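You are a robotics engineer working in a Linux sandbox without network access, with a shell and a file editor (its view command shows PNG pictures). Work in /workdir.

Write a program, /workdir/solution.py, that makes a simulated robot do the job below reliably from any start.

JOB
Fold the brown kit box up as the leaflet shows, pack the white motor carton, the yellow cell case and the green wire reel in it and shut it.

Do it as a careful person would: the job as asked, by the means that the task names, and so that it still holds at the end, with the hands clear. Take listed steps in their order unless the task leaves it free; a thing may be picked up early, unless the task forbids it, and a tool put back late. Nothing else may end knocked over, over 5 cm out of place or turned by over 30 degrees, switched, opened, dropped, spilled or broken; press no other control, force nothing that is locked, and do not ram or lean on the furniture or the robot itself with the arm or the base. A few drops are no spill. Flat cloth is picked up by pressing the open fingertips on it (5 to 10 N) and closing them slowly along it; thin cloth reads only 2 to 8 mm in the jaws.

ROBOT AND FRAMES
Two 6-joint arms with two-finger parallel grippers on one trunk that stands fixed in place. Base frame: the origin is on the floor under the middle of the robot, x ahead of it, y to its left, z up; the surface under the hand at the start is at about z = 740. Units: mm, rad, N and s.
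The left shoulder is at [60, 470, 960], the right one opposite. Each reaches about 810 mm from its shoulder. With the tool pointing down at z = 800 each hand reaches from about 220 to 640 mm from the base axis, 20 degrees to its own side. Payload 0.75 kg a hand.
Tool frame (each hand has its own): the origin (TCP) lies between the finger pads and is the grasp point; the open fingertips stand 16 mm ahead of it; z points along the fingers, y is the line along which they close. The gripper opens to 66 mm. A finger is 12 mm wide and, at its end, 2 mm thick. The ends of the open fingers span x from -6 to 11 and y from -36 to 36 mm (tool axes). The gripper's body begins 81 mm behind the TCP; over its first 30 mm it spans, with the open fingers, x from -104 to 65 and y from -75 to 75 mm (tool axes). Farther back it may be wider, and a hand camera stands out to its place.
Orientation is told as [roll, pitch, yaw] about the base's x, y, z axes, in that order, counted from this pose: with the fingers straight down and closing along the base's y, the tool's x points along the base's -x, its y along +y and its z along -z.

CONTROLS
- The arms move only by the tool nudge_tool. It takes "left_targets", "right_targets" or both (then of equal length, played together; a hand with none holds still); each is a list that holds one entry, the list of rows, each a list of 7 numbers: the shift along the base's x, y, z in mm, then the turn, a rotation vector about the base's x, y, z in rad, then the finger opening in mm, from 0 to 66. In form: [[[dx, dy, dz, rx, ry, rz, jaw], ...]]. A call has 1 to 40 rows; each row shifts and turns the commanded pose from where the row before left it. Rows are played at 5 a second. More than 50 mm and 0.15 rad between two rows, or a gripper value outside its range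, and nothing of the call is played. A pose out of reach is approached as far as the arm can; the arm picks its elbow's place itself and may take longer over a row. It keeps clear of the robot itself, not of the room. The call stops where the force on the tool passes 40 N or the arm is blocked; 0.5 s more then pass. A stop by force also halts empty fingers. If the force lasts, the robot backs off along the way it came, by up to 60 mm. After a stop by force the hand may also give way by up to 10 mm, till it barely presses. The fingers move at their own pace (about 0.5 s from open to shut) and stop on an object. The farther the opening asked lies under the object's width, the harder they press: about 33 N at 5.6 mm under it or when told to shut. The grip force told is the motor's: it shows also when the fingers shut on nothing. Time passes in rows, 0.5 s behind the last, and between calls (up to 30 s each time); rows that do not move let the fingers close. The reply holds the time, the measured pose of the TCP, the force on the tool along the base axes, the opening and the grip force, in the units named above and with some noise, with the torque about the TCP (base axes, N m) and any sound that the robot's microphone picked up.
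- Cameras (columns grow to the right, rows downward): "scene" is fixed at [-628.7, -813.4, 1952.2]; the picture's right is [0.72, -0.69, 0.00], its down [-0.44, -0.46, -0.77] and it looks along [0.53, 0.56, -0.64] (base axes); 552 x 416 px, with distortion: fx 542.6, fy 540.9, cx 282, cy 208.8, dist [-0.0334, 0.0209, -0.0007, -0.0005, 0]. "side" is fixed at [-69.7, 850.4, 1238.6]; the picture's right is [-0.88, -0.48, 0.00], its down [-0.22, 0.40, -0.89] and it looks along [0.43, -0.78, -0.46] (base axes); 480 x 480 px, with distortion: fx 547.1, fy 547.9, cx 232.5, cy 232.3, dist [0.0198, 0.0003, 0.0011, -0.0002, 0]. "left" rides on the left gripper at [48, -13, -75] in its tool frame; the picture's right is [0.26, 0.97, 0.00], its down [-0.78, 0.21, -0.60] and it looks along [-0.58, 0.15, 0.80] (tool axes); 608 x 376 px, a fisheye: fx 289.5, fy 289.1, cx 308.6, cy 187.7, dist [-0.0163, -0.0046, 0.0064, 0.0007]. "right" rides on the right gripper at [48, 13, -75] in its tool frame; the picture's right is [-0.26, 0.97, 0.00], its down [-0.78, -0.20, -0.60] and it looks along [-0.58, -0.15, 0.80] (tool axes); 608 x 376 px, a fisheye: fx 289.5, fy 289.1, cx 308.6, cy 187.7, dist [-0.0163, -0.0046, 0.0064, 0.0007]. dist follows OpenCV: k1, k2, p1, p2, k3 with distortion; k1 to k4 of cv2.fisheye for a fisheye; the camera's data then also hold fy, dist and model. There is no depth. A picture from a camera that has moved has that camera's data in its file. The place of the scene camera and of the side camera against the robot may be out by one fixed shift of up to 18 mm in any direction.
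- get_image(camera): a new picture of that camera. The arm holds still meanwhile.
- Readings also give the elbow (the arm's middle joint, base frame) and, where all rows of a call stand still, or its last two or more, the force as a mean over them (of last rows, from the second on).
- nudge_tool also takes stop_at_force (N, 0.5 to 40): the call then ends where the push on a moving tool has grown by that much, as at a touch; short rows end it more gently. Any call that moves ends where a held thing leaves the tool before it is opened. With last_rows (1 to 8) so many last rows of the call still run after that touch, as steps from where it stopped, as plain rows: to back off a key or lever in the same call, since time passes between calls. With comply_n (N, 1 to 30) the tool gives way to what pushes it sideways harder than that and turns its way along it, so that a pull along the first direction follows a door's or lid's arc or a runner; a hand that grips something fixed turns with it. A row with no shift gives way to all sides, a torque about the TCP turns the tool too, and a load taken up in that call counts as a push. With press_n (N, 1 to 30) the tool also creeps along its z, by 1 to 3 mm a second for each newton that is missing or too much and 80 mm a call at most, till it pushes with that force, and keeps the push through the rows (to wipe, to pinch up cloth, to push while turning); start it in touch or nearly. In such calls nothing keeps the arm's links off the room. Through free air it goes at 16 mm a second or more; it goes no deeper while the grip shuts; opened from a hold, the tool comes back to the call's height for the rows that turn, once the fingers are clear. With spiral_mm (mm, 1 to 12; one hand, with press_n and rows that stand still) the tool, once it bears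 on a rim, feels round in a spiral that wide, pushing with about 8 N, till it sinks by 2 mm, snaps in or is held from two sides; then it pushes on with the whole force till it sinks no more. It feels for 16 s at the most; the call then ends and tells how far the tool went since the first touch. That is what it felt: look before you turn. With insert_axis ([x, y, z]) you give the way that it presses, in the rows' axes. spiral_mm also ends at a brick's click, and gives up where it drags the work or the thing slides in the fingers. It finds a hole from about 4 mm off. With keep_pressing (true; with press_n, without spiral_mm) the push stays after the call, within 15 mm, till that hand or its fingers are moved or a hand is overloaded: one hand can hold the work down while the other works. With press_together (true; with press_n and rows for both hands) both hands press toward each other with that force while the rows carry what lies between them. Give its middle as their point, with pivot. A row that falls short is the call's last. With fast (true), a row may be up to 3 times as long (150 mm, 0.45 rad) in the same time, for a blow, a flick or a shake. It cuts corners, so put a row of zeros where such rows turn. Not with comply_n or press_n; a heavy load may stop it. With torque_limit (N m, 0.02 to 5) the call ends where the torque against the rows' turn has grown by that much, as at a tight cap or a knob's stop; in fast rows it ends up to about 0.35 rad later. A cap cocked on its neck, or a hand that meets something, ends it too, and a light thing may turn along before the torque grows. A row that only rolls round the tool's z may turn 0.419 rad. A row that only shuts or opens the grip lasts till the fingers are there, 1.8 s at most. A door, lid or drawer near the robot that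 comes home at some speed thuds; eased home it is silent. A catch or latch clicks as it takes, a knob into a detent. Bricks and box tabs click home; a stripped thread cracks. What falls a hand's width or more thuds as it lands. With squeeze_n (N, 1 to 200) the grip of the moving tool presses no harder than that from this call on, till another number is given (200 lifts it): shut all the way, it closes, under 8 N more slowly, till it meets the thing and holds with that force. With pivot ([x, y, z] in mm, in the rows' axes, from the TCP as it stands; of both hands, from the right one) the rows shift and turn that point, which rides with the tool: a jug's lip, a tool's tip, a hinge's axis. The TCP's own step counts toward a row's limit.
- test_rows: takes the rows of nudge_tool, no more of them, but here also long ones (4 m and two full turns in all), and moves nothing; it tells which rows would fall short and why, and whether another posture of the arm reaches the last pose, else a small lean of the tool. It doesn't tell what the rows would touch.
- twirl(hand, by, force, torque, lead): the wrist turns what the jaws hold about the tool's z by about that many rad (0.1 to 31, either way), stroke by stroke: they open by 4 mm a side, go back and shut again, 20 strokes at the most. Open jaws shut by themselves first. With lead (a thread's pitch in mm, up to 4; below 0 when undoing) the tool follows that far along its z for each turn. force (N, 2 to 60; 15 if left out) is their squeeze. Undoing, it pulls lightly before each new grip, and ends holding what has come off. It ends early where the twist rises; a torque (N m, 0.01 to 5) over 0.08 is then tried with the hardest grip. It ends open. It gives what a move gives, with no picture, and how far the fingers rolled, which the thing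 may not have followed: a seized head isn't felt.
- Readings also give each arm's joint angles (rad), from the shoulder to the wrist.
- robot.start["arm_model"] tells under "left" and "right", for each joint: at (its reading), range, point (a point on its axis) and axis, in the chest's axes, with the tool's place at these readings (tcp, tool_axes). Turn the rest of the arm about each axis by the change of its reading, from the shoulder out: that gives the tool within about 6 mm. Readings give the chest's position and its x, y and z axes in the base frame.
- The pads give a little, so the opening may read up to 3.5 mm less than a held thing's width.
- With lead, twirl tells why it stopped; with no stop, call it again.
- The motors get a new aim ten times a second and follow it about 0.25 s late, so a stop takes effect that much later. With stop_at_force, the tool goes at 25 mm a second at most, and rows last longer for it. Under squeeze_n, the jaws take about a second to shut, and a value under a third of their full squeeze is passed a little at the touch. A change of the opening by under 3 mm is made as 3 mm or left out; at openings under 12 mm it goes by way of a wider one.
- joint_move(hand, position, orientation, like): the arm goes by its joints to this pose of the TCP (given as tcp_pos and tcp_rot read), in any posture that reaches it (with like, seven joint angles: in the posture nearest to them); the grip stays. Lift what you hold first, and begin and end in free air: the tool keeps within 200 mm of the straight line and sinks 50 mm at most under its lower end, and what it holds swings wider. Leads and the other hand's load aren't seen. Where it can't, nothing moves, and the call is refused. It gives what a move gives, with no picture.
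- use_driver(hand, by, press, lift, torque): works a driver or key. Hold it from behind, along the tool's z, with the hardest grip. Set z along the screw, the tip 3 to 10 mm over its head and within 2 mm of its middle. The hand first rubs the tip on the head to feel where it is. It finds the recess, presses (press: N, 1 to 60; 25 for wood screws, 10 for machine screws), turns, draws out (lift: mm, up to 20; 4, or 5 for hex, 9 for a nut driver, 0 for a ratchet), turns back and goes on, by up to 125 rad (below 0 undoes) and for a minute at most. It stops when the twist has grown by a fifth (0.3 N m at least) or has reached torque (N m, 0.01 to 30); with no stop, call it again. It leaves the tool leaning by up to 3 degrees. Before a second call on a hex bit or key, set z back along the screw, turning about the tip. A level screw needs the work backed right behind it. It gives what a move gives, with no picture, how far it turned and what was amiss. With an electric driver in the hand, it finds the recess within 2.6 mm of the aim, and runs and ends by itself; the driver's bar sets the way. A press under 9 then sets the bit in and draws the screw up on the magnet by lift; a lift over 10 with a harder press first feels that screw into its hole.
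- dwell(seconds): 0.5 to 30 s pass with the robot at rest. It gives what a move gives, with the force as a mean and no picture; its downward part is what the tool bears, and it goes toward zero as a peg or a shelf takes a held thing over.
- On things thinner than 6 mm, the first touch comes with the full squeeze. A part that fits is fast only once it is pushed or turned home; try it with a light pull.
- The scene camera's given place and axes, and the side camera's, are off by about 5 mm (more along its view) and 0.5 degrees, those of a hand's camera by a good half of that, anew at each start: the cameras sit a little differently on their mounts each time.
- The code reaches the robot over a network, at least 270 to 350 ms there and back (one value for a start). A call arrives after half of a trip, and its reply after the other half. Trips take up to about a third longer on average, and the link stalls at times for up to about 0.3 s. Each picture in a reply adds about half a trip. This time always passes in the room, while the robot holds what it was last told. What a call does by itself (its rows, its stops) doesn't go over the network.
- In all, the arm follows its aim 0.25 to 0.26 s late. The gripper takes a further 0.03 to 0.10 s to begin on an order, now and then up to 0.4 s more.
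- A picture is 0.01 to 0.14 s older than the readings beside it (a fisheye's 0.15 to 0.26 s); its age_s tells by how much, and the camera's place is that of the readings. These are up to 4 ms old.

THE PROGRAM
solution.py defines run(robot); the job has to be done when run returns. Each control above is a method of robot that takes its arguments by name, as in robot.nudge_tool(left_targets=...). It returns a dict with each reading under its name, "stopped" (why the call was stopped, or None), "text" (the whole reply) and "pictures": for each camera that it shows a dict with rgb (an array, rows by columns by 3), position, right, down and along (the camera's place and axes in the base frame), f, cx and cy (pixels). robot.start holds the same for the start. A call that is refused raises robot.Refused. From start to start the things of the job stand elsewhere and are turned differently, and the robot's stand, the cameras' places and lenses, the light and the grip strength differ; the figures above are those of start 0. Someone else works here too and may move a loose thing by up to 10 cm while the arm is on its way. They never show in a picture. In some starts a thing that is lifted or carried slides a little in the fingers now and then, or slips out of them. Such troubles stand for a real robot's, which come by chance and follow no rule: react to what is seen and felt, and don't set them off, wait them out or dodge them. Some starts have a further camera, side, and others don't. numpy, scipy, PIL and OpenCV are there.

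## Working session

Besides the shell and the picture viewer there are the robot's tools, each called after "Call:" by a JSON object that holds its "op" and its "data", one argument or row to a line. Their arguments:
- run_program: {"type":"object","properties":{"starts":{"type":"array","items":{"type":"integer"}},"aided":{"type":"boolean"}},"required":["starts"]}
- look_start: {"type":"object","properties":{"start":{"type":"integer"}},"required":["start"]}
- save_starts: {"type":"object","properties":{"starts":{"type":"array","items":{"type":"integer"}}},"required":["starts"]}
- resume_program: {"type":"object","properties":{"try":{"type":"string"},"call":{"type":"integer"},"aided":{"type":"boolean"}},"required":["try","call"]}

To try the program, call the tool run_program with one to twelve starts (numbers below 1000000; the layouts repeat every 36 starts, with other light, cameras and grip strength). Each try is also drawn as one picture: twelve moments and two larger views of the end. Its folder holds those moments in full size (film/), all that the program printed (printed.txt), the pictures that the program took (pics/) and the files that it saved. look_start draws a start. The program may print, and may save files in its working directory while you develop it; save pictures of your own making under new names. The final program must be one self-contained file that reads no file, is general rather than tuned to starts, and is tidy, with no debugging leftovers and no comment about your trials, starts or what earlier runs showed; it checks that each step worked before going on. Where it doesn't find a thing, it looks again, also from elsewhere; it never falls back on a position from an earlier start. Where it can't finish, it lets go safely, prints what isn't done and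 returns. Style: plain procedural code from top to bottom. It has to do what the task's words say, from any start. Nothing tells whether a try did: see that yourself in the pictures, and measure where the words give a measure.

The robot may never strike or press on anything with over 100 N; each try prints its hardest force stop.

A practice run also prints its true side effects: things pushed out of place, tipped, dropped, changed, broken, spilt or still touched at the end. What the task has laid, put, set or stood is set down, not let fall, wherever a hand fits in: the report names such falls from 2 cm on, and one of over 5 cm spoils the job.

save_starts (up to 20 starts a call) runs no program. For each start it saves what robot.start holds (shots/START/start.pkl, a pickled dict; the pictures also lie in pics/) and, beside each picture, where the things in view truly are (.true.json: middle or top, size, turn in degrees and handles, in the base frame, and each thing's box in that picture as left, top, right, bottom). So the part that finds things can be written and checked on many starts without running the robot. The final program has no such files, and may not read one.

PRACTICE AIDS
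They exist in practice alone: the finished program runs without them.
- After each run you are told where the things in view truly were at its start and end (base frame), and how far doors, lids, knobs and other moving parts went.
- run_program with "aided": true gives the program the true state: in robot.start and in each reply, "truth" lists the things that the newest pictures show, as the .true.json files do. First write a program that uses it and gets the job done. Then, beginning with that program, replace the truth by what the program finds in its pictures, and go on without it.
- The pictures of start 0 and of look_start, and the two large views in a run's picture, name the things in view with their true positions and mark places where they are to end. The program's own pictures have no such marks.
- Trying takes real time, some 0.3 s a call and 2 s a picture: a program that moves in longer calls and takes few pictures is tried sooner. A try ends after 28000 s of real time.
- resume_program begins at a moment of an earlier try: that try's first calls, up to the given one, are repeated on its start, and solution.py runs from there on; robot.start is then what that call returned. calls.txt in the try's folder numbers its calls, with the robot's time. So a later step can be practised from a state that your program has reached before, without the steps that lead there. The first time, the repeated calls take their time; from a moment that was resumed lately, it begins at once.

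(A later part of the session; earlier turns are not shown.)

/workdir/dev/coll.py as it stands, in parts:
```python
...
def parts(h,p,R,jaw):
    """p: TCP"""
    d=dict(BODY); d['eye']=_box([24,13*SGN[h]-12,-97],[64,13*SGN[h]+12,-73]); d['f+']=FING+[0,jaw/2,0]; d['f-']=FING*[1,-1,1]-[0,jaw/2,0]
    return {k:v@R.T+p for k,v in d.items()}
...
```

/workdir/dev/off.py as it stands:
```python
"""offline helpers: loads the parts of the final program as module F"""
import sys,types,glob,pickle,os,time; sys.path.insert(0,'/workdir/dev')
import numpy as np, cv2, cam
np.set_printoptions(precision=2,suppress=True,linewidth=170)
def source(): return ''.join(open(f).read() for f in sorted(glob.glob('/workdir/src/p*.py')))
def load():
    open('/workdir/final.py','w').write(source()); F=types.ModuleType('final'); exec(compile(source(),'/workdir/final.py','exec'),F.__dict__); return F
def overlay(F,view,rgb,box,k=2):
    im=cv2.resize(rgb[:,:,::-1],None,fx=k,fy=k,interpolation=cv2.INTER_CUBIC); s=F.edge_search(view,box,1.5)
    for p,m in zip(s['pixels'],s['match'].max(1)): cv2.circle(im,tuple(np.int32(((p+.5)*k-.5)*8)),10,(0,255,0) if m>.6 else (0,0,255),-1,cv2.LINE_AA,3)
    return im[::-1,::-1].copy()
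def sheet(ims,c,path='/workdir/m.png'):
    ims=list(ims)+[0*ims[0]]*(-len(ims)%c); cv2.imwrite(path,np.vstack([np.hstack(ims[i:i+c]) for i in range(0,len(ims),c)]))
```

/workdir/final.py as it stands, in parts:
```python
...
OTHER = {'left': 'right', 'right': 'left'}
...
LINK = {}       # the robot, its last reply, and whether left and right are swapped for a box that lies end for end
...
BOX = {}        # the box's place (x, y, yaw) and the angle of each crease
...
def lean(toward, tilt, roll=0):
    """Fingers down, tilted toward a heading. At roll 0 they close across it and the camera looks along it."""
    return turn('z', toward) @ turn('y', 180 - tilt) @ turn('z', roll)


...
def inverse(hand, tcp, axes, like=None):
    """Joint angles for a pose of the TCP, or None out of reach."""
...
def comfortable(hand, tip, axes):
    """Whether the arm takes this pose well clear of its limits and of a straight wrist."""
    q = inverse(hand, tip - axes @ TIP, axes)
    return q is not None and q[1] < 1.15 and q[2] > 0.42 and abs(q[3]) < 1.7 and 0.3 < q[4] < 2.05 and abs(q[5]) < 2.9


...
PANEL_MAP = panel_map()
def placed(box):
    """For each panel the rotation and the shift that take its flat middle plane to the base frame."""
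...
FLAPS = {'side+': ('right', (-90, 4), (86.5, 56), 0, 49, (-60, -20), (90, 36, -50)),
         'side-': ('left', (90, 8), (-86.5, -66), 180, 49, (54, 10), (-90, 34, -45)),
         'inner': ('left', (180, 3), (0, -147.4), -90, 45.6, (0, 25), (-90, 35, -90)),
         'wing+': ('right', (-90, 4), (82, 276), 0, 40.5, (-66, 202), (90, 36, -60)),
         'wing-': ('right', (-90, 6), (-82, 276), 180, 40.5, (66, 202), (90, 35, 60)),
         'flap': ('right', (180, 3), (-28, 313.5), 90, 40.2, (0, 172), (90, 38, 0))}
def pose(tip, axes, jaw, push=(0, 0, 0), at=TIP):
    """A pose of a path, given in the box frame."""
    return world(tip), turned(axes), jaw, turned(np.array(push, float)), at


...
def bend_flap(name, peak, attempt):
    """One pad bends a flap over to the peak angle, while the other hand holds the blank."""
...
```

```bash
cd /workdir/dev; cat pinsearch.py; cat sf.py; cat l.sh; cat ed.py; grep -n "wing\|LOOK" ../runs/087_start3/log.txt | sed -n 1,200p | grep -i "look" | tail -12 | cut -c1-220
```

```text
import sys; sys.path.insert(0,'/workdir/dev')
import off, coll, numpy as np, itertools
from scipy.spatial import cKDTree
F=off.load(); F.LINK['mirror']=1
CELLS=np.argwhere(F.PANEL_MAP[::4,::4]<255)*4; CP=F.PANEL_MAP[CELLS[:,0],CELLS[:,1]]; CX=np.c_[CELLS[:,::-1]-400.,np.zeros(len(CELLS))]
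class R:
    def dwell(s,**k): pass
for name in ('side+','side-','wing+','wing-'):
    F.BOX.clear(); F.BOX.update(dict.fromkeys(list(F.PANELS)[1:],0.),**(F.WORK if name[0]=='s' else F.LID_WORK))
    if name!='side+': F.BOX.update({'side+':90,'front ear+':-42,'back ear+':-42})
    if name[0]=='w': F.BOX.update({'side-':90,'front':90,'top':90,'inner':90,**{n:88 for n in F.PANELS if 'ear' in n}})
    if name=='wing-': F.BOX['wing+']=53
    A,O=F.placed(F.BOX); tree=cKDTree(np.einsum('nij,nj->ni',A[CP],CX)+O[CP])
    hand,_,crease,out,length,spot=F.FLAPS[name]; poses=[]; other=F.OTHER[hand]
    F.follow=lambda p,**k: poses.extend(p[hand]); F.travel=lambda *a:0; F.pin=lambda *a:0; F.lift=lambda *a:0; F.LINK.update(robot=R(),reply={hand+'_gripper_force':9})
    F.bend_flap(name,160 if name[0]=='s' else 100)
    C=[coll.parts(hand,p[0]-p[1]@F.TIP,p[1],p[2]) for p in poses[::3]]; W=cKDTree(np.concatenate([v for c in C for v in c.values()]))
    res=[]; sx=np.sign(spot[0]); s=F.SIDE[hand]
    for x,dy,tilt,roll,head in itertools.product((56,68),(68,76),(30,34,38,42),(0,20,40,60,90),(0,15,30)):
        sp=(sx*x,crease[1]+s*dy if name!='x' else 0)
        sp=(sx*x,crease[1]-dy*(1 if hand=='right' else -1))
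        tip,ax=F.pose([*sp,3],F.lean(-90*s-head*s*sx,tilt,-roll*s*sx),0)[:2]
        if not F.comfortable(other,tip,ax): continue
        P=coll.parts(other,tip-ax@F.TIP,ax,0); pts=np.concatenate(list(P.values())); body=np.concatenate([v for k,v in P.items() if k[0]!='f'])
        g=W.query(pts)[0].min(); b=tree.query(body)[0].min(); plat=(body[body[:,2]<860][:,0].min() if (body[:,2]<860).any() else 999)-190
        res.append((min(g,b+12,plat),round(g),round(b),round(plat),x,dy,tilt,roll,head))
    print(name,*[r[1:] for r in sorted(res,reverse=True)[:6]]); print('   present',[r[1:] for r in res if r[4:]==(56,76 if name!='side-' else 68,38,40,0)])
    F=off.load(); F.LINK['mirror']=1
import glob,pickle,sys,re; sys.path.insert(0,'/workdir/dev')
import off,numpy as np
F=off.load(); d=sorted(glob.glob('/workdir/runs/*'))[-1]; rec=pickle.load(open(d+'/rec.pkl','rb')); name=sys.argv[1]; hand,_,crease,out=F.FLAPS[name][:4]
for i,x in enumerate(rec[:-1]):
    if x['kind']=='move' and x['at'].startswith('start_flap') and not x['free'] and rec[i+1]['kind']=='pic':
        F.LINK['mirror']=x['st']['mirror']; F.ARM.update(x['st']['ARM']); F.BOX.update(x['st']['BOX']); F.LINK['reply']=x['r']; tip,ax=F.tip_pose(hand,F.joints(hand)); g=F.gap(hand)
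        fr=F.turn('z',out); c=(F.local(tip)-[*crease,0])@fr; a=ax[:,1]@F.turned(fr); a*=np.sign(a[0]); b=rec[i+1]['box']
        print(x['n'],'in %.1f %.1f out %.1f %.1f'%(*(c-a*g/2)[::2],*(c+a*g/2)[::2]),'roll %.1f'%np.degrees(np.arcsin(a[2])),'F %.0f %.0f %.0f'%tuple(np.array(x['r'][hand+'_force'])@F.turned(fr)),'grip',x['r'][hand+'_gripper_force'],'| %.1f box %.1f %.1f %.1f'%(b[name],b['x'],b['y'],b['yaw']%360))
# log of a run without free moves: sh dev/l.sh RUN|- [regex] [lo hi]
python - "$@" <<'P'
import sys,glob,re
d=sorted(glob.glob('/workdir/runs/*'))[-1] if sys.argv[1]=='-' else glob.glob("/workdir/runs/*"+sys.argv[1].replace("/","_start")+("" if "/" in sys.argv[1] else "_*"))[0]
pat=sys.argv[2] if len(sys.argv)>2 else '.'; lo=int(sys.argv[3]) if len(sys.argv)>3 else 0; hi=int(sys.argv[4]) if len(sys.argv)>4 else 99999; print('==',d[14:])
for l in open(d+'/log.txt'):
    w=l.split()
    if not w or not re.search(pat,l) or (w[0].isdigit() and (not lo<=int(w[0])<=hi or (w[1]=='go' and 'go' not in pat and 'stopped' not in l and 'REFUSED' not in l))): continue
    print(re.sub(r'\.0\b','',l.rstrip()).replace('the force on the tool passed its limit','force')[:int(__import__("os").environ.get("W",230))])
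P
import glob
def sub(old,new,count=1):
    hits=[f for f in sorted(glob.glob('/workdir/src/p*.py')) if old in open(f).read()]
    assert len(hits)==1,(len(hits),old[:70]); s=open(hits[0]).read(); assert count==0 or s.count(old)==count,(s.count(old),old[:70]); open(hits[0],'w').write(s.replace(old,new))
def func(name,new):
    import re
    for f in sorted(glob.glob('/workdir/src/p*.py')):
        s=open(f).read(); m=re.search(r'^def '+name+r'\(.*?(?=^\S|\Z)',s[:],re.S|re.M)
        if m:
            a=s.index('def '+name+'(') if s.startswith('def '+name+'(') else s.index('\ndef '+name+'(')+1; r=re.search(r'\n(?=\S)',s[a:]); b=a+r.end() if r else len(s)
            tail='\n\n\n' if r else '\n\n'
            open(f,'w').write(s[:a]+(new.strip('\n')+tail if new.strip() else '')+s[b:]); return
    raise KeyError(name)
196:255 LOOK ('wing-',) [404.5 154.1 182.1] err [-6.1 -3.9 -0.4] front=90/89 top=92/86 inner=92/93 side+=90/91 fear+=85/90 bear+=88/88 wing+=50/49 side-=92/92 fear-=91/90 bear-=88/88? wing-=54/54
212:275 LOOK ('flap',) [404.4 154.3 182.1] err [-6.5 -3.5 -0.4] front=91/89 top=92/86 inner=92/93 flap=94/97 side+=90/91 fear+=86/90 bear+=86/88 wing+=50/49 side-=92/91 fear-=91/90 bear-=88/88? wing-=54/54
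218:282 LOOK () [419.1 65.6 180.7] err [-6.5 -3.5 -0.3] front=91/89 top=91/84 inner=91/95 flap=95/97 side+=92/91? fear+=85/90 bear+=87/88 wing+=49/49 side-=91/91? fear-=92/90 bear-=87/88? wing-=55/54
229:296 LOOK ('back',) [419.7 65.1 181.1] err [-5.9 -5.6 -0.4] front=89/90 top=90/82 inner=92/97 back=38/38 lid=17/17 flap=95/96 side+=90/91 fear+=82/90 bear+=89/88 wing+=47/49 side-=92/91 fear-=92/90 bear-=90/88? wing-=
235:303 LOOK () [460.3 18.4 90.9] err [-8.1 -3.9 0.1] front=93/90? top=89/79 inner=95/97? back=36/38? lid=17/16 flap=95/96 side+=91/91 fear+=82/90 bear+=89/88 wing+=44/49 side-=90/91 fear-=95/90 bear-=89/88 wing-=48/54
245:314 LOOK () [460.3 18.4 90.9] err [-8.6 -3.8 0.0] front=93/90? top=86/79 inner=98/100? back=36/38? lid=17/16 flap=95/96 side+=91/91 fear+=82/90 bear+=90/88 wing+=41/49 side-=90/91 fear-=94/90 bear-=90/88 wing-=48/54
259:327 LOOK () [460.3 18.4 90.9] err [-7.8 -3.5 0.1] front=95/90? top=83/79 inner=102/100? back=36/35? lid=17/16 flap=95/96 side+=92/91 fear+=89/90 bear+=89/88 wing+=40/49 side-=89/91 fear-=93/90 bear-=88/88 wing-=48/54
273:340 LOOK () [460.3 18.4 90.9] err [-8.3 -3.5 0.0] front=94/90? top=80/79 inner=106/100? back=36/35? lid=17/16 flap=95/96 side+=93/91 fear+=88/90 bear+=89/88 wing+=38/49 side-=90/91 fear-=93/90 bear-=89/88 wing-=44/54
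286:354 LOOK ('back',) [466.0 18.3 92.0] err [-7.2 -3.9 -0.2] front=88/90? top=80/79 inner=106/100? back=96/48 lid=82/40 flap=95/97 side+=92/90 fear+=88/90 bear+=90/88 wing+=88/21 side-=91/89 fear-=93/90 bear-=89/88 wing
292:363 LOOK ('back',) [466.0 18.3 92.0] err [-7.1 -4.0 0.0] front=90/90? top=80/79 inner=106/100? back=94/48 lid=85/40 flap=95/97 side+=93/90 fear+=88/90 bear+=91/88 wing+=88/21 side-=91/89 fear-=93/90 bear-=88/88 wing-
298:372 LOOK ('back',) [466.3 18.3 91.8] err [-6.8 -4.0 -0.3] front=90/90? top=80/79 inner=106/100? back=95/48 lid=84/40 flap=95/97 side+=92/90 fear+=88/90 bear+=92/88 wing+=88/21 side-=92/89 fear-=92/90 bear-=87/88 wing
304:381 LOOK ('back',) [466.3 18.3 91.8] err [-7.7 -3.9 -0.4] front=89/90? top=80/79 inner=106/100? back=96/48 lid=83/40 flap=95/97 side+=92/90 fear+=88/90 bear+=91/88 wing+=87/21 side-=91/89 fear-=92/90 bear-=88/88 wing
```

```bash
cd /workdir; W=230 sh dev/l.sh 087_start3 . 217 275 | head -70
```

```text
Traceback (most recent call last):
  File "<stdin>", line 2, in <module>
IndexError: list index out of range
```

```bash
cd /workdir; W=200 sh dev/l.sh 087/3 . 217 275 | grep -v "LOOK" | head -50; for s in 1 2; do grep LOOK runs/087_start$s/log.txt | grep "side\|wing\|flap" | cut -c1-60 | head -24 | tr '\n' ';'; echo; done
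```

```text
== 087_start3
    left [11.4 7.5 -6.1 -15.4 35.5 -13.1] [-2.6 -0.6 -0.1] [2.5 -4.8 -5.7]
    right [25.8 9.1 -3.2 -79.1 29.6 -45.7] [3.3 1.7 -3.2] [-1 -2.2 0.2]
    left [12.4 7.6 -6.5 -15.3 35.5 -12.2] [-2.6 -0.6 -0.1] [2.5 -4.8 -5.7]
    right [25.7 8 -1.5 -79.1 29.5 -45.7] [3.3 1.8 -3.2] [-0.6 -2.3 0.3]
219 pin:867 l [-63.3 203.3 2] d[2.7 1.3 -1] r[-0.2 0.4 -0.4] F[-6 8 20] g0
221 GLANCE right moved [-0 0.9 0] err [2.6 0.9 -0.4]
223 start_flap:887 r [86.4 281.1 -0] d[-7.7 5.1 -3.3] r[0.9 0.6 0.7] F[11 3 -0] g58.9
224 start_flap:890 r [87.4 281.2 11.7] d[-4.4 5.2 -3.1] r[0.5 0.2 1.1] F[18 6 17] g47.7
225 start_flap:896 r [101.8 274.1 30.9] d[-2.1 -1.9 1.6] r[-0.3 0.3 -0.1] F[-6 -6 -4] g62.4
227 bend_flap:932 r [66.9 278.7 34.2] d[-1.8 2.7 -0.9] r[0.5 0.1 0.4] F[12 8 3] g18.5
229 bend_flap:939 r [90.7 276.4 88.9] d[-1.5 0.4 3.3] r[-0 0.1 0.3] F[1 1 -4] g44.9
230 bend_flap:941 l [-64.3 200.4 70] d[1.6 -2.6 -3] r[-0.1 -0.3 0.4] F[1 -0 -5] g0
238 pin:867 l [66.6 205.6 3.3] d[0.6 3.6 0.3] r[0.5 0.7 -1] F[-1 5 17] g0
240 GLANCE right moved [-1.3 0.3 0.3] err [1 -0.6 -0.1]
242 start_flap:887 r [-92.6 279.2 2.7] d[1.5 3.2 -0.8] r[0.2 -0.5 0] F[-12 4 10] g59.4
243 start_flap:890 r [-92.5 279.4 11.5] d[-0.7 3.4 -3.5] r[0.5 -0.7 -1.3] F[-18 0 10] g47.5
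244 start_flap:896 r [-101.5 275.9 25.9] d[2.5 -0.1 -3.5] r[0.4 -0.6 -0.1] F[1 1 -4] g62.2
246 bend_flap:932 r [-67.1 277.9 30.4] d[1.6 1.9 -4.8] r[0.2 -0.7 -0.1] F[-19 -8 -4] g19.5
248 bend_flap:939 r [-89.7 278.3 84.6] d[2.6 2.3 -1.1] r[0.1 -0.3 -0.2] F[-6 -4 -4] g44.8
249 bend_flap:941 l [66.1 204.4 74.7] d[0.4 2.4 1.7] r[0.4 0 -0.2] F[-1 -1 -4] g0
257 pin:867 l [-0.2 174.4 4.4] d[-0.2 2.4 1.4] r[0.2 0.7 -0.4] F[-3 2 24] g0
259 GLANCE right moved [-2.3 -1 0.5] err [-0.2 -0.8 0]
261 start_flap:887 r [-26 322.1 2.5] d[2 -3.3 -0.7] r[-0.2 -0.7 -0.7] F[7 18 -0] g58
262 start_flap:890 r [-26.6 324.9 11] d[1.4 1.7 -3.6] r[-0.2 -1.1 -0.8] F[4 20 14] g44.9
263 start_flap:896 r [-27.9 336.6 32.2] d[0.1 1.3 3] r[0.2 -0.2 -0.4] F[-7 -5 -4] g62.2
265 bend_flap:932 r [-24.5 271.9 19.5] d[3.5 -6.1 -1.5] r[-0.5 -0.3 0.4] F[5 4 4] g17.9
266 bend_flap:932 r [-24.3 268 10.2] d[3.7 -6.1 -3] r[-0.4 -0.3 0.4] F[3 3 4] g17.6
268 bend_flap:939 r [-28 313.7 91.1] d[0 -0.6 1.2] r[-0.2 0.1 0.1] F[1 0 -4] g17.6
269 bend_flap:941 l [0.8 173 71.5] d[1.8 1.9 -1.5] r[-0.1 -0.1 0.2] F[-0 -1 -5] g0
wall 515 t 1125.1
80 LOOK ('side+', 'front ear+', 'back ear+') [424.2 65.1 179;87 LOOK () [410.5 66.5 180.2] err [1.6 -6.6 -0.8] side+=91/9;107 LOOK ('side-', 'front ear-', 'back ear-') [409.2 68.2 18;121 LOOK ('front ear+',) [409.6 68.3 180.9] err [1.6 -6.2 -1;135 LOOK ('front ear-',) [411.3 68.1 180.6] err [1.1 -6.4 -0;149 LOOK ('back ear+',) [411.7 67.7 180.6] err [1.4 -6.0 -0.;163 LOOK ('back ear-',) [413.5 66.7 180.8] err [1.2 -6.0 -0.;190 LOOK ('front',) [414.9 67.2 180.0] err [1.2 -6.2 -0.8] f;197 LOOK () [399.7 155.4 181.0] err [2.3 -6.5 -0.7] front=92;212 LOOK ('wing+',) [398.3 156.9 183.2] err [2.7 -6.4 -1.0] ;231 LOOK ('wing+',) [392.0 159.4 185.5] err [2.1 -6.2 -1.0] ;238 LOOK () [402.3 152.1 181.4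] err [2.0 -6.3 -0.8] front=92;257 LOOK ('wing-',) [405.8 150.9 179.9] err [2.2 -6.6 -1.0] ;277 LOOK ('flap',) [405.8 151.4 180.2] err [2.4 -6.0 -1.1] f;284 LOOK () [409.9 64.8 181.1] err [0.7 -6.2 -0.8] front=92/;298 LOOK ('back',) [412.0 61.5 181.3] err [0.7 -8.6 -1.1] fr;305 LOOK () [450.7 19.9 90.7] err [-1.8 -7.0 -0.7] front=93/;316 LOOK () [450.7 19.9 90.7] err [-1.8 -6.8 -0.7] front=93/;329 LOOK () [450.7 19.9 90.7] err [-1.6 -6.7 -0.7] front=94/;344 LOOK () [450.9 19.9 90.6] err [-2.0 -7.2 -0.7] front=94/;365 LOOK () [450.7 19.9 90.7] err [-1.7 -6.9 -0.7] front=95/;379 LOOK ('back',) [454.7 17.9 90.0] err [-0.9 -6.6 -0.8] fr;388 LOOK ('back',) [454.9 17.9 90.1] err [-2.1 -6.7 -0.6] fr;394 LOOK ('back',) [454.9 17.9 90.1] err [-0.9 -6.4 -0.6] fr;
114 LOOK ('side+', 'front ear+', 'back ear+') [422.5 66.3 18;134 LOOK ('side-', 'front ear-', 'back ear-') [420.4 67.5 18;148 LOOK ('front ear+',) [422.3 67.6 181.0] err [0.0 -5.2 -0;155 LOOK () [410.5 65.6 181.0] err [-0.1 -5.3 -0.8] side+=91;169 LOOK ('front ear-',) [410.5 65.6 181.0] err [-0.2 -5.3 -;183 LOOK ('back ear+',) [409.9 63.4 180.6] err [-0.0 -5.5 -0;197 LOOK ('back ear-',) [410.0 62.4 180.5] err [-0.3 -5.2 -0;226 LOOK ('front',) [411.8 62.5 180.0] err [-0.1 -5.2 -0.9] ;233 LOOK () [401.7 152.9 181.1] err [0.1 -4.9 -0.8] front=91;248 LOOK ('wing+',) [399.6 156.2 183.1] err [1.0 -5.5 -0.9] ;262 LOOK ('wing+',) [400.8 158.5 183.6] err [1.1 -5.2 -1.1] ;281 LOOK ('wing+',) [395.1 157.7 186.2] err [1.1 -5.2 -0.9] ;288 LOOK () [401.3 152.2 180.8] err [0.5 -5.0 -0.7] front=91;307 LOOK ('wing-',) [405.0 149.4 179.8] err [0.9 -5.4 -1.1] ;327 LOOK ('flap',) [404.7 148.8 179.8] err [1.4 -5.1 -0.9] f;334 LOOK () [408.2 64.3 181.4] err [-0.8 -4.9 -1.0] front=92;348 LOOK ('back',) [410.4 61.9 182.1] err [-0.2 -7.2 -1.0] f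;355 LOOK () [452.3 20.3 90.9] err [-3.1 -5.8 -1.0] front=88/;366 LOOK () [452.3 20.3 90.9] err [-3.1 -5.5 -1.0] front=88/;379 LOOK () [452.3 20.3 90.9] err [-3.1 -5.9 -1.0] front=88/;392 LOOK () [452.3 20.3 90.9] err [-3.1 -5.7 -1.0] front=87/;406 LOOK ('back',) [460.7 17.6 89.8] err [-2.1 -5.9 -0.6] fr;415 LOOK ('back',) [460.7 17.6 89.8] err [-2.1 -5.8 -0.6] fr;424 LOOK ('back',) [462.2 17.2 89.1] err [-2.2 -5.9 -0.8] fr;
```

```bash
cd /workdir/dev; cat > pins2.py <<'E'
import sys; sys.path.insert(0,'/workdir/dev')
import off, coll, numpy as np, itertools
from scipy.spatial import cKDTree
F=off.load(); F.LINK['mirror']=1
CELLS=np.argwhere(F.PANEL_MAP[::4,::4]<255)*4; CP=F.PANEL_MAP[CELLS[:,0],CELLS[:,1]]; CX=np.c_[CELLS[:,::-1]-400.,np.zeros(len(CELLS))]
class R:
    def dwell(s,**k): pass
name=sys.argv[1]; LY=float(sys.argv[2]); F.glance=lambda h:0
for leaning in ((-90,5),(-90,12),(90,3),(90,-8)):
  for cy in (280,):
    F.BOX.clear(); F.BOX.update(dict.fromkeys(list(F.PANELS)[1:],0.),**F.LID_WORK); F.BOX['y']=LY
    F.BOX.update({'side+':90,'side-':90,'front':90,'top':90,'inner':90,**{n:88 for n in F.PANELS if 'ear' in n}})
    if name=='wing-': F.BOX['wing+']=73
    A,O=F.placed(F.BOX); tree=cKDTree(np.einsum('nij,nj->ni',A[CP],CX)+O[CP])
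    hand,_,crease,out,length,spot,pl=F.FLAPS[name]; F.FLAPS[name]=(hand,leaning,(crease[0],cy),out,length,spot,pl); poses=[]; other=F.OTHER[hand]
    F.follow=lambda p,**k: poses.append(p[hand]); F.travel=lambda *a:0; F.pin=lambda *a:0; F.lift=lambda *a:0; F.LINK.update(robot=R(),reply={hand+'_gripper_force':9})
    F.bend_flap(name,135,0)
    allp=[p for c in poses for p in c]
    ok=np.mean([F.comfortable(hand,p[0],p[1]) for p in allp]); q=[F.inverse(hand,p[0]-p[1]@F.TIP,p[1]) for p in allp]
    if any(x is None for x in q): print(leaning,'unreach'); continue
    print(name,leaning,'comf %.2f'%ok,np.round(np.min(q,0),2),np.round(np.max(q,0),2))
    def cloud(ps): return cKDTree(np.concatenate([v for p in ps for v in coll.parts(hand,p[0]-p[1]@F.TIP,p[1],p[2]).values()]))
    W1=cloud([p for c in poses[:3] for p in c][::4]); W2=cloud([p for c in poses[3:] for p in c][::4])
    sx=np.sign(spot[0])
    for dy in (0,20,40,60,74):
        res=[]
        for x,tilt,roll,head in itertools.product((60,72),(30,36,42,48),range(-180,180,30),(60,75,90,105,120)):
            tip,ax=F.pose([sx*x,cy-dy,3],F.lean(head,tilt,roll),0)[:2]
            if not F.comfortable(other,tip,ax): continue
            P=coll.parts(other,tip-ax@F.TIP,ax,0); pts=np.concatenate(list(P.values())); body=np.concatenate([v for k,v in P.items() if k[0]!='f'])
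            g1=W1.query(pts,distance_upper_bound=60)[0].min(); g2=W2.query(pts,distance_upper_bound=60)[0].min(); b=tree.query(body,distance_upper_bound=60)[0].min(); bf=tree.query(pts[pts[:,2]>755],distance_upper_bound=60)[0].min()
            res.append((min(g1,b+10,bf+14),min(g1,g2,b+10,bf+14),round(min(g1,99)),round(min(g2,99)),round(min(b,99)),x,head,tilt,roll))
        print('   dy',dy,'start',max(res)[2:] if res else '-','all',max(res,key=lambda r:r[1])[2:] if res else '-')
E
(python pins2.py wing+ 150 > /tmp/a1.txt 2>&1 &) ; python pins2.py wing- 150 > /tmp/a2.txt 2>&1; sleep 20; cat /tmp/a1.txt /tmp/a2.txt
```

```text
wing+ (-90, 5) comf 1.00 [ 0.77  0.35  1.58 -0.07  0.55 -1.  ] [ 0.99  0.71  1.95  0.39  1.13 -0.53]
   dy 0 start - all -
   dy 20 start (18, 52, 1, 72, 105, 48, -180) all (18, 52, 1, 72, 105, 48, -180)
   dy 40 start (24, 28, 11, 72, 105, 48, -60) all (24, 28, 11, 72, 105, 48, -60)
   dy 60 start (34, 35, 19, 60, 90, 42, -60) all (34, 35, 19, 60, 90, 42, -60)
   dy 74 start (41, 43, 29, 72, 90, 36, -60) all (33, 37, 20, 60, 90, 36, -60)
wing+ (-90, 12) comf 1.00 [ 0.73  0.3   1.67  0.08  0.39 -1.11] [ 0.95  0.67  2.04  0.51  1.04 -0.71]
   dy 0 start - all -
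   dy 20 start (18, 40, 5, 60, 105, 48, -90) all (18, 40, 5, 60, 105, 48, -90)
   dy 40 start (26, 32, 16, 72, 105, 42, -60) all (26, 32, 16, 72, 105, 42, -60)
   dy 60 start (34, 46, 19, 60, 90, 42, -60) all (34, 46, 19, 60, 90, 42, -60)
   dy 74 start (33, 38, 24, 60, 90, 30, -60) all (33, 38, 24, 60, 90, 30, -60)
wing+ (90, 3) comf 1.00 [ 0.8   0.4   1.49 -0.18  0.72  2.23] [1.02 0.75 1.86 0.27 1.25 2.73]
   dy 0 start - all -
   dy 20 start (21, 36, 15, 60, 105, 48, -60) all (21, 36, 15, 60, 105, 48, -60)
   dy 40 start (34, 49, 16, 72, 105, 42, -60) all (34, 49, 16, 72, 105, 42, -60)
   dy 60 start (30, 43, 22, 72, 105, 48, -30) all (30, 43, 22, 72, 105, 48, -30)
   dy 74 start (32, 44, 35, 72, 105, 36, -30) all (32, 44, 35, 72, 105, 36, -30)
wing+ (90, -8) comf 1.00 [ 0.74  0.32  1.64 -0.01  0.46  2.08] [0.96 0.68 2.01 0.44 1.08 2.53]
   dy 0 start - all -
   dy 20 start (40, 52, 15, 60, 105, 48, -60) all (40, 52, 15, 60, 105, 48, -60)
   dy 40 start (30, 46, 22, 72, 105, 48, -30) all (30, 46, 22, 72, 105, 48, -30)
   dy 60 start (31, 41, 19, 60, 90, 36, 0) all (31, 41, 19, 60, 90, 36, 0)
   dy 74 start (41, 55, 35, 72, 105, 36, -30) all (33, 46, 31, 60, 105, 36, -30)
wing- (-90, 5) comf 1.00 [ 0.61  0.72  0.91 -0.43  0.54 -1.01] [ 0.76  1.02  1.55  0.15  1.35 -0.5 ]
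   dy 0 start (28, 48, 22, 60, 120, 36, 90) all (28, 48, 22, 60, 120, 36, 90)
   dy 20 start (18, 38, 22, 72, 75, 36, 90) all (18, 38, 22, 72, 75, 36, 90)
   dy 40 start (22, 49, 31, 60, 90, 30, 90) all (22, 49, 31, 60, 90, 30, 90)
   dy 60 start (30, 53, 14, 60, 90, 30, 90) all (30, 53, 14, 60, 90, 30, 90)
   dy 74 start (20, 44, 8, 72, 75, 30, -180) all (20, 44, 8, 72, 75, 30, -180)
wing- (-90, 12) comf 1.00 [ 0.57  0.69  1.04 -0.28  0.38 -1.1 ] [ 0.71  0.96  1.63  0.27  1.23 -0.67]
   dy 0 start (19, 36, 7, 60, 105, 36, -150) all (19, 36, 7, 60, 105, 36, -150)
   dy 20 start (20, 49, 22, 72, 75, 36, 90) all (20, 49, 22, 72, 75, 36, 90)
   dy 40 start (22, 24, 16, 60, 75, 42, 60) all (22, 24, 16, 60, 75, 42, 60)
   dy 60 start (31, 31, 12, 60, 75, 36, 60) all (31, 31, 12, 60, 75, 36, 60)
   dy 74 start (33, 35, 10, 60, 75, 30, 60) all (33, 35, 10, 60, 75, 30, 60)
wing- (90, 3) comf 1.00 [ 0.64  0.77  0.77 -0.52  0.72  2.21] [0.79 1.1  1.46 0.03 1.49 2.73]
   dy 0 start (19, 26, 10, 72, 75, 36, 90) all (19, 26, 10, 72, 75, 36, 90)
   dy 20 start (33, 35, 24, 60, 75, 36, 90) all (33, 35, 24, 60, 75, 36, 90)
   dy 40 start (37, 45, 26, 60, 75, 30, 90) all (37, 45, 26, 60, 75, 30, 90)
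   dy 60 start (25, 43, 21, 60, 60, 30, 60) all (25, 43, 21, 60, 60, 30, 60)
   dy 74 start (27, 48, 16, 60, 75, 36, 30) all (27, 48, 16, 60, 75, 36, 30)
wing- (90, -8) comf 1.00 [ 0.58  0.7   1.   -0.38  0.45  2.09] [0.73 0.99 1.6  0.2  1.28 2.58]
   dy 0 start (26, 27, 17, 60, 75, 36, 90) all (26, 27, 17, 60, 75, 36, 90)
   dy 20 start (40, 38, 29, 60, 75, 30, 90) all (40, 38, 29, 60, 75, 30, 90)
   dy 40 start (31, 40, 39, 60, 60, 30, 60) all (31, 40, 39, 60, 60, 30, 60)
   dy 60 start (34, 36, 29, 60, 60, 36, 30) all (34, 36, 29, 60, 60, 36, 30)
   dy 74 start (30, 38, 18, 60, 75, 42, -60) all (30, 38, 18, 60, 75, 42, -60)
```

```bash
cd /workdir/dev; cat fk1.py; cat fk3.py | head -20; python fk1.py | head -40
```

```text
import off,numpy as np
from scipy.optimize import least_squares
F=off.load()
def lidc(p,b,l):
    c,s=F.heading(b+l); q=p-F.on_lid(b,l,0); return np.array([q[0],q[1]*c+q[2]*s,q[1]*s-q[2]*c])
def front(b,l,al,out,x,tw,ti,ro,jaw=60):
    A=F.lean(tw,ti,ro); r=F.on_lid(b,l,al,out)+[x,0,0]; return r+jaw*A[:,1],A
def solve(w,across):
    w=F.unit(w); tw=np.degrees(np.arctan2(-w[1],-w[0]))%360; ti=np.degrees(np.arccos(w[2])); A=F.lean(tw,ti,0); a=-np.array(across,float)
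    return tw,ti,np.degrees(np.arctan2(-a@A[:,0],a@A[:,1]))
if __name__=='__main__':
    for w,a in (((.88,-.12,.46),(-20,0,38)),((.75,.05,.65),(-28,0,32.5)),((.62,.2,.76),(-37,0,30))): print(np.round(solve(w,a)))
    for ro in range(-90,91,6):
        p,A=front(90,35,80,3,70,198,40.5,ro); print(ro,lidc(p,90,35)-[70,80,0],p[2])
    for l in (42,50,55):
        A=F.turn('x',l-35)@F.lean(198,40.5,-42); print(l,np.round(solve(-A[:,2],-A[:,1])))
from fk2 import *
F.BOX.update(back=36,lid=12,flap=97); F.ROLL=-90
for sl,g in ((20,(22,40)),(30,(20,40)),(30,(20,60)),(35,(18,50)),(40,(18,50)),(40,(18,70)),(50,(15,60)),(50,(15,90))):
    out=[]
    for a in (0,25,50,90,110,132):
        F.BOX['wing-']=a; p=F.on_wing('right',a,0,0,g,sl); q,s=qs('right',p); n=near('right',p,['wing-'],3); out.append(s[6:]+' %3.0f %s %s'%(n[0],n[1][:2],n[2][:2]))
    print(sl,g,' | '.join(out))
[172.  63. -94.]
[184.  49. -88.]
[198.  41. -76.]
-90 [ 43.39 -40.01  -7.8 ] 78.88600995236145
-84 [ 45.09 -36.37 -12.63] 79.09947461405886
-78 [ 46.3  -32.33 -17.28] 79.73752983564717
-72 [ 47.   -27.93 -21.72] 80.79318495059701
-66 [ 47.18 -23.24 -25.88] 82.25487398055897
-60 [ 46.85 -18.28 -29.73] 84.10658235464268
-54 [ 46.   -13.13 -33.21] 86.32802236840682
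-48 [ 44.65  -7.83 -36.3 ] 88.89485546019435
-42 [ 42.81  -2.45 -38.96] 91.77895886950729
-36 [ 40.5    2.96 -41.17] 94.9487337558558
-30 [ 37.75   8.34 -42.88] 98.36945140226696
-24 [ 34.59  13.63 -44.1 ] 102.00363371037554
-18 [ 31.04  18.77 -44.79] 105.81146381831233
-12 [ 27.16  23.7  -44.97] 109.75122234257513
-6 [ 22.98  28.37 -44.62] 113.77974446432462
0 [ 18.54  32.73 -43.74] 117.85289285217247
6 [ 13.9   36.73 -42.36] 121.92604124002033
12 [  9.11  40.33 -40.48] 125.95456336176981
18 [  4.22  43.49 -38.12] 129.8943218860326
24 [ -0.71  46.17 -35.31] 133.7021519939694
30 [ -5.64  48.35 -32.08] 137.33633430207797
36 [-10.5   49.99 -28.47] 140.75705194848916
42 [-15.26  51.09 -24.51] 143.92682683483764
48 [-19.84  51.63 -20.25] 146.8109302441506
54 [-24.21  51.6  -15.74] 149.37776333593814
60 [-28.31  51.01 -11.02] 151.59920334970226
66 [-32.1   49.86  -6.14] 153.45091172378596
72 [-35.54  48.16  -1.17] 154.91260075374794
78 [-38.59  45.94   3.85] 155.96825586869778
84 [-41.22  43.21   8.86] 156.60631109028608
90 [-43.39  40.01  13.8 ] 156.8197757519835
42 [190.  39. -53.]
50 [180.  38. -65.]
55 [173.  38. -74.]
```

```bash
cd /workdir; W=170 sh dev/l.sh 087/1 "start_flap|pin|GLANCE" 197 245; W=170 sh dev/l.sh 087/2 "start_flap|pin|GLANCE" 233 300;  W=170 sh dev/l.sh 087/2 "start_flap" 60 130; cat runs/087_start[12]/printed.txt | head -20
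```

```text
== 087_start1
199 pin:867 l [-63.8 202 1.8] d[2.2 0 -1.2] r[-0.6 0.2 -0.4] F[5 -4 20] g0
201 GLANCE right moved [0.4 1 -0.2] err [2.7 0.4 -1]
203 start_flap:887 r [85.6 280.4 4.3] d[-8.5 4.4 1] r[0.6 0.9 0.3] F[12 4 1] g58.5
204 start_flap:890 r [76.5 281.3 10.9] d[-15.3 5.3 -3.9] r[0.3 2 -0.1] F[8 2 9] g42.1
214 pin:867 l [-65.5 202.9 2.1] d[0.5 0.9 -0.9] r[-0.2 0.5 0] F[-10 10 20] g0
216 GLANCE right moved [0.2 1.1 -0.1] err [3 0.6 -1.1]
218 start_flap:887 r [87.5 277.1 4.3] d[-6.6 1.1 0.9] r[0.2 0.8 0.4] F[13 0 4] g57.9
219 start_flap:890 r [87.2 277.8 12.2] d[-4.6 1.8 -2.6] r[0.2 0.7 0.1] F[19 4 18] g48.3
220 start_flap:896 r [101.8 277.1 30.1] d[-2.2 1.1 0.8] r[-0 0.1 -0.3] F[-3 -4 -4] g62.5
240 pin:867 l [67.8 202.9 2.3] d[1.8 0.9 -0.7] r[-0 0.6 -1.1] F[-1 3 21] g0
242 GLANCE right moved [-1 1 0.3] err [0.7 0.7 -0.5]
244 start_flap:887 r [-93.3 278.4 3.2] d[0.8 2.4 -0.3] r[0.3 -0.2 -0.3] F[-9 5 8] g58.9
245 start_flap:890 r [-91.2 278 13.9] d[0.6 2 -1.1] r[-0 -0.3 -0.4] F[-21 -3 8] g50.1
== 087_start2
235 pin:867 l [-63.3 201.9 2.7] d[2.7 -0.1 -0.3] r[-0.2 0.5 -0.3] F[-6 7 21] g0
237 GLANCE right moved [1.2 0.9 -0.3] err [3.6 0.6 -1.2]
239 start_flap:887 r [87 281.6 3.7] d[-7.1 5.6 0.4] r[0.6 0.8 0.6] F[11 2 1] g58.7
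240 start_flap:890 r [78 282.5 10.3] d[-13.8 6.5 -4.5] r[0.3 1.9 0.3] F[8 2 8] g41
250 pin:867 l [-62.5 203.9 2.3] d[3.5 1.9 -0.7] r[-0.2 0.3 -0.3] F[-2 5 22] g0
252 GLANCE right moved [1.4 1 -0.3] err [3.3 0.7 -1.2]
254 start_flap:887 r [107.1 278.8 1.7] d[13 2.8 -1.6] r[1.8 -1.4 1] F[2 2 9] g56.2 stopped in row 12 (right hand): force at 40 N (the readin
264 pin:867 l [-64.7 202.4 2] d[1.3 0.4 -1] r[-0.4 0.1 -0.4] F[8 -7 24] g0
266 GLANCE right moved [1.4 0.2 -0.2] err [3 0.9 -1.2]
268 start_flap:887 r [87.4 281 2.9] d[-6.7 5 -0.4] r[0.5 0.7 0.4] F[13 6 1] g57.6
269 start_flap:890 r [87.9 280.1 12.2] d[-3.9 4.1 -2.7] r[0.1 0.7 1.1] F[18 6 14] g45.8
270 start_flap:896 r [102.4 275.1 31.4] d[-1.6 -0.9 2.2] r[-0.3 0.5 -0.3] F[-5 -5 -4] g62
290 pin:867 l [66.8 203.9 1.8] d[0.8 1.9 -1.2] r[0 0.3 -0.6] F[0 1 23] g0
292 GLANCE right moved [0.9 -0.3 -0.1] err [1.8 0.5 -0.9]
294 start_flap:887 r [-93.1 277.5 3] d[0.9 1.5 -0.5] r[-0 -0.3 -0.2] F[-6 7 8] g58.7
295 start_flap:890 r [-91.7 278 13.5] d[0.2 2 -1.6] r[-0.2 -0.3 -0.9] F[-19 -3 8] g49.1
296 start_flap:896 r [-105.4 275.2 28.6] d[-1.5 -0.8 -0.8] r[-0.2 0.2 -0] F[0 0 -5] g62.9
== 087_start2
100 start_flap:887 r [100.9 56.7 3.8] d[-1.9 0.7 0.1] r[0.7 0.7 1.5] F[15 -0 14] g66
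101 start_flap:890 r [96.4 57 14.1] d[-3.8 1 -2.5] r[0.1 1.6 1.1] F[20 9 18] g63
102 start_flap:896 r [113.5 57.2 26.8] d[0.8 1.2 -3.1] r[0.2 -0 -0.1] F[-4 -7 -4] g66
120 start_flap:887 l [-102.4 -69.4 2.6] d[0.4 -3.4 -1.5] r[-0 -0.1 0] F[-15 -1 9] g66
121 start_flap:890 l [-100.4 -69.7 15.4] d[-0.2 -3.7 -1.5] r[-0.2 -0.5 0.2] F[-19 0 6] g57
122 start_flap:896 l [-113.2 -65 34.6] d[-0.6 1 4.4] r[0 0.5 -0.1] F[1 -0 -4] g65.8
folding the wing+ panel: the wing+ panel slipped from the fingers
packing the motor carton: the motor carton is not in the fingers
tucking the flap in: the left hand cannot reach the place
Not done: tucking the flap in did not work.
moving the motor carton aside: the motor carton is not in the fingers
folding the wing+ panel: the wing+ panel slipped from the fingers
folding the wing+ panel: stopped in row 12 (right hand): the force on the tool passed its limit at 40 N (the readings are from after the stop); the commanded pose is now the measured one
Not done: tucking the flap in did not work.
```

```bash
cd /workdir/dev; sed -e 's/for leaning in .*/for leaning in ((-90,6),):/; s/for dy in (0,20,40,60,74)/for dy in (30,40,50)/; s/itertools.product(.*/itertools.product((60,70),(30,34,38,42,46),range(-120,121,15),(75,82,90,97,105,112)):/' -e "s/        print('   dy'.*/        print('   dy',dy,*[r[2:]+(np.round(F.inverse(other,*(lambda p:(p[0]-p[1]@F.TIP,p[1]))(F.pose([sx*r[5],cy-dy,3],F.lean(*r[6:]),0)))[1:3],2).tolist(),) for r in sorted(res,key=lambda r:-r[1])[:4]])/" pins2.py > pins3.py; (python pins3.py wing+ 150; python pins3.py wing+ 170) > /tmp/a1.txt 2>&1 & (python pins3.py wing- 150;python pins3.py wing- 170) > /tmp/a2.txt 2>&1; wait; cat /tmp/a1.txt /tmp/a2.txt
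```

```text
wing+ (-90, 6) comf 1.00 [ 0.76  0.34  1.59 -0.06  0.53 -1.02] [ 0.98  0.7   1.96  0.41  1.12 -0.55]
   dy 30 (24, 33, 12, 60, 97, 46, -75, [1.15, 0.89]) (20, 39, 12, 70, 105, 46, -75, [1.13, 0.93]) (21, 43, 9, 70, 105, 46, -90, [1.13, 0.94]) (18, 47, 9, 60, 97, 46, -90, [1.15, 0.89])
   dy 40 (26, 30, 19, 70, 97, 46, -60, [1.15, 0.89]) (22, 25, 31, 70, 97, 46, -45, [1.15, 0.89]) (22, 24, 15, 60, 97, 46, -60, [1.12, 0.95]) (22, 27, 12, 70, 105, 46, -60, [1.1, 1.0])
   dy 50 (35, 35, 21, 60, 90, 46, -60, [1.14, 0.9]) (27, 32, 30, 70, 97, 46, -45, [1.11, 0.96]) (28, 31, 15, 70, 97, 42, -60, [1.13, 0.89]) (25, 27, 35, 70, 97, 42, -45, [1.13, 0.89])
wing+ (-90, 6) comf 1.00 [ 0.79  0.38  1.52 -0.06  0.56 -0.98] [ 1.01  0.74  1.89  0.41  1.14 -0.52]
   dy 30 (27, 47, 17, 70, 97, 42, -90, [1.13, 0.89]) (27, 42, 20, 70, 97, 42, -75, [1.13, 0.89]) (24, 33, 12, 60, 97, 46, -75, [1.09, 1.02]) (28, 34, 12, 60, 90, 46, -75, [1.14, 0.91])
   dy 40 (30, 33, 32, 70, 90, 46, -60, [1.14, 0.9]) (27, 29, 31, 70, 90, 46, -45, [1.14, 0.9]) (26, 30, 19, 70, 97, 46, -60, [1.09, 1.02]) (26, 27, 26, 60, 90, 46, -60, [1.11, 0.97])
   dy 50 (29, 30, 39, 70, 90, 42, -45, [1.12, 0.91]) (32, 36, 30, 70, 90, 46, -45, [1.11, 0.96]) (38, 40, 28, 70, 90, 46, -60, [1.11, 0.96]) (28, 29, 23, 60, 90, 42, -60, [1.09, 0.97])
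wing- (-90, 6) comf 1.00 [ 0.6   0.72  0.93 -0.42  0.52 -1.02] [ 0.75  1.01  1.56  0.16  1.33 -0.52]
   dy 30 (24, 48, 23, 60, 90, 34, 105, [0.94, 1.22]) (21, 42, 28, 60, 90, 30, 105, [0.96, 1.15]) (20, 44, 26, 70, 75, 34, 90, [0.99, 1.11]) (21, 34, 26, 60, 97, 30, 120, [0.94, 1.19])
   dy 40 (24, 55, 14, 60, 90, 34, 105, [0.92, 1.27]) (22, 49, 22, 60, 90, 30, 105, [0.93, 1.21]) (21, 45, 25, 70, 75, 30, 90, [0.97, 1.12]) (20, 51, 18, 70, 75, 34, 90, [0.96, 1.17])
   dy 50 (23, 54, 13, 60, 90, 30, 105, [0.91, 1.26]) (21, 54, 10, 60, 82, 34, 90, [0.92, 1.26]) (21, 35, 11, 60, 82, 38, 75, [0.91, 1.31]) (22, 53, 17, 70, 75, 30, 90, [0.95, 1.18])
wing- (-90, 6) comf 1.00 [ 0.63  0.75  0.82 -0.41  0.56 -0.98] [ 0.78  1.07  1.49  0.16  1.38 -0.5 ]
   dy 30 (21, 42, 28, 60, 90, 30, 105, [0.91, 1.26]) (20, 50, 11, 60, 82, 42, 105, [0.91, 1.36]) (28, 59, 11, 60, 90, 42, 105, [0.88, 1.43]) (21, 34, 26, 60, 97, 30, 120, [0.89, 1.3])
   dy 40 (22, 49, 22, 60, 90, 30, 105, [0.88, 1.32]) (21, 45, 25, 70, 75, 30, 90, [0.92, 1.23]) (20, 52, 18, 60, 82, 34, 90, [0.9, 1.31]) (25, 43, 21, 60, 97, 30, 120, [0.86, 1.35])
   dy 50 (23, 54, 13, 60, 90, 30, 105, [0.86, 1.37]) (21, 35, 11, 60, 82, 38, 75, [0.87, 1.41]) (22, 53, 17, 70, 75, 30, 90, [0.89, 1.29]) (26, 53, 22, 60, 90, 30, 90, [0.86, 1.36])
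```

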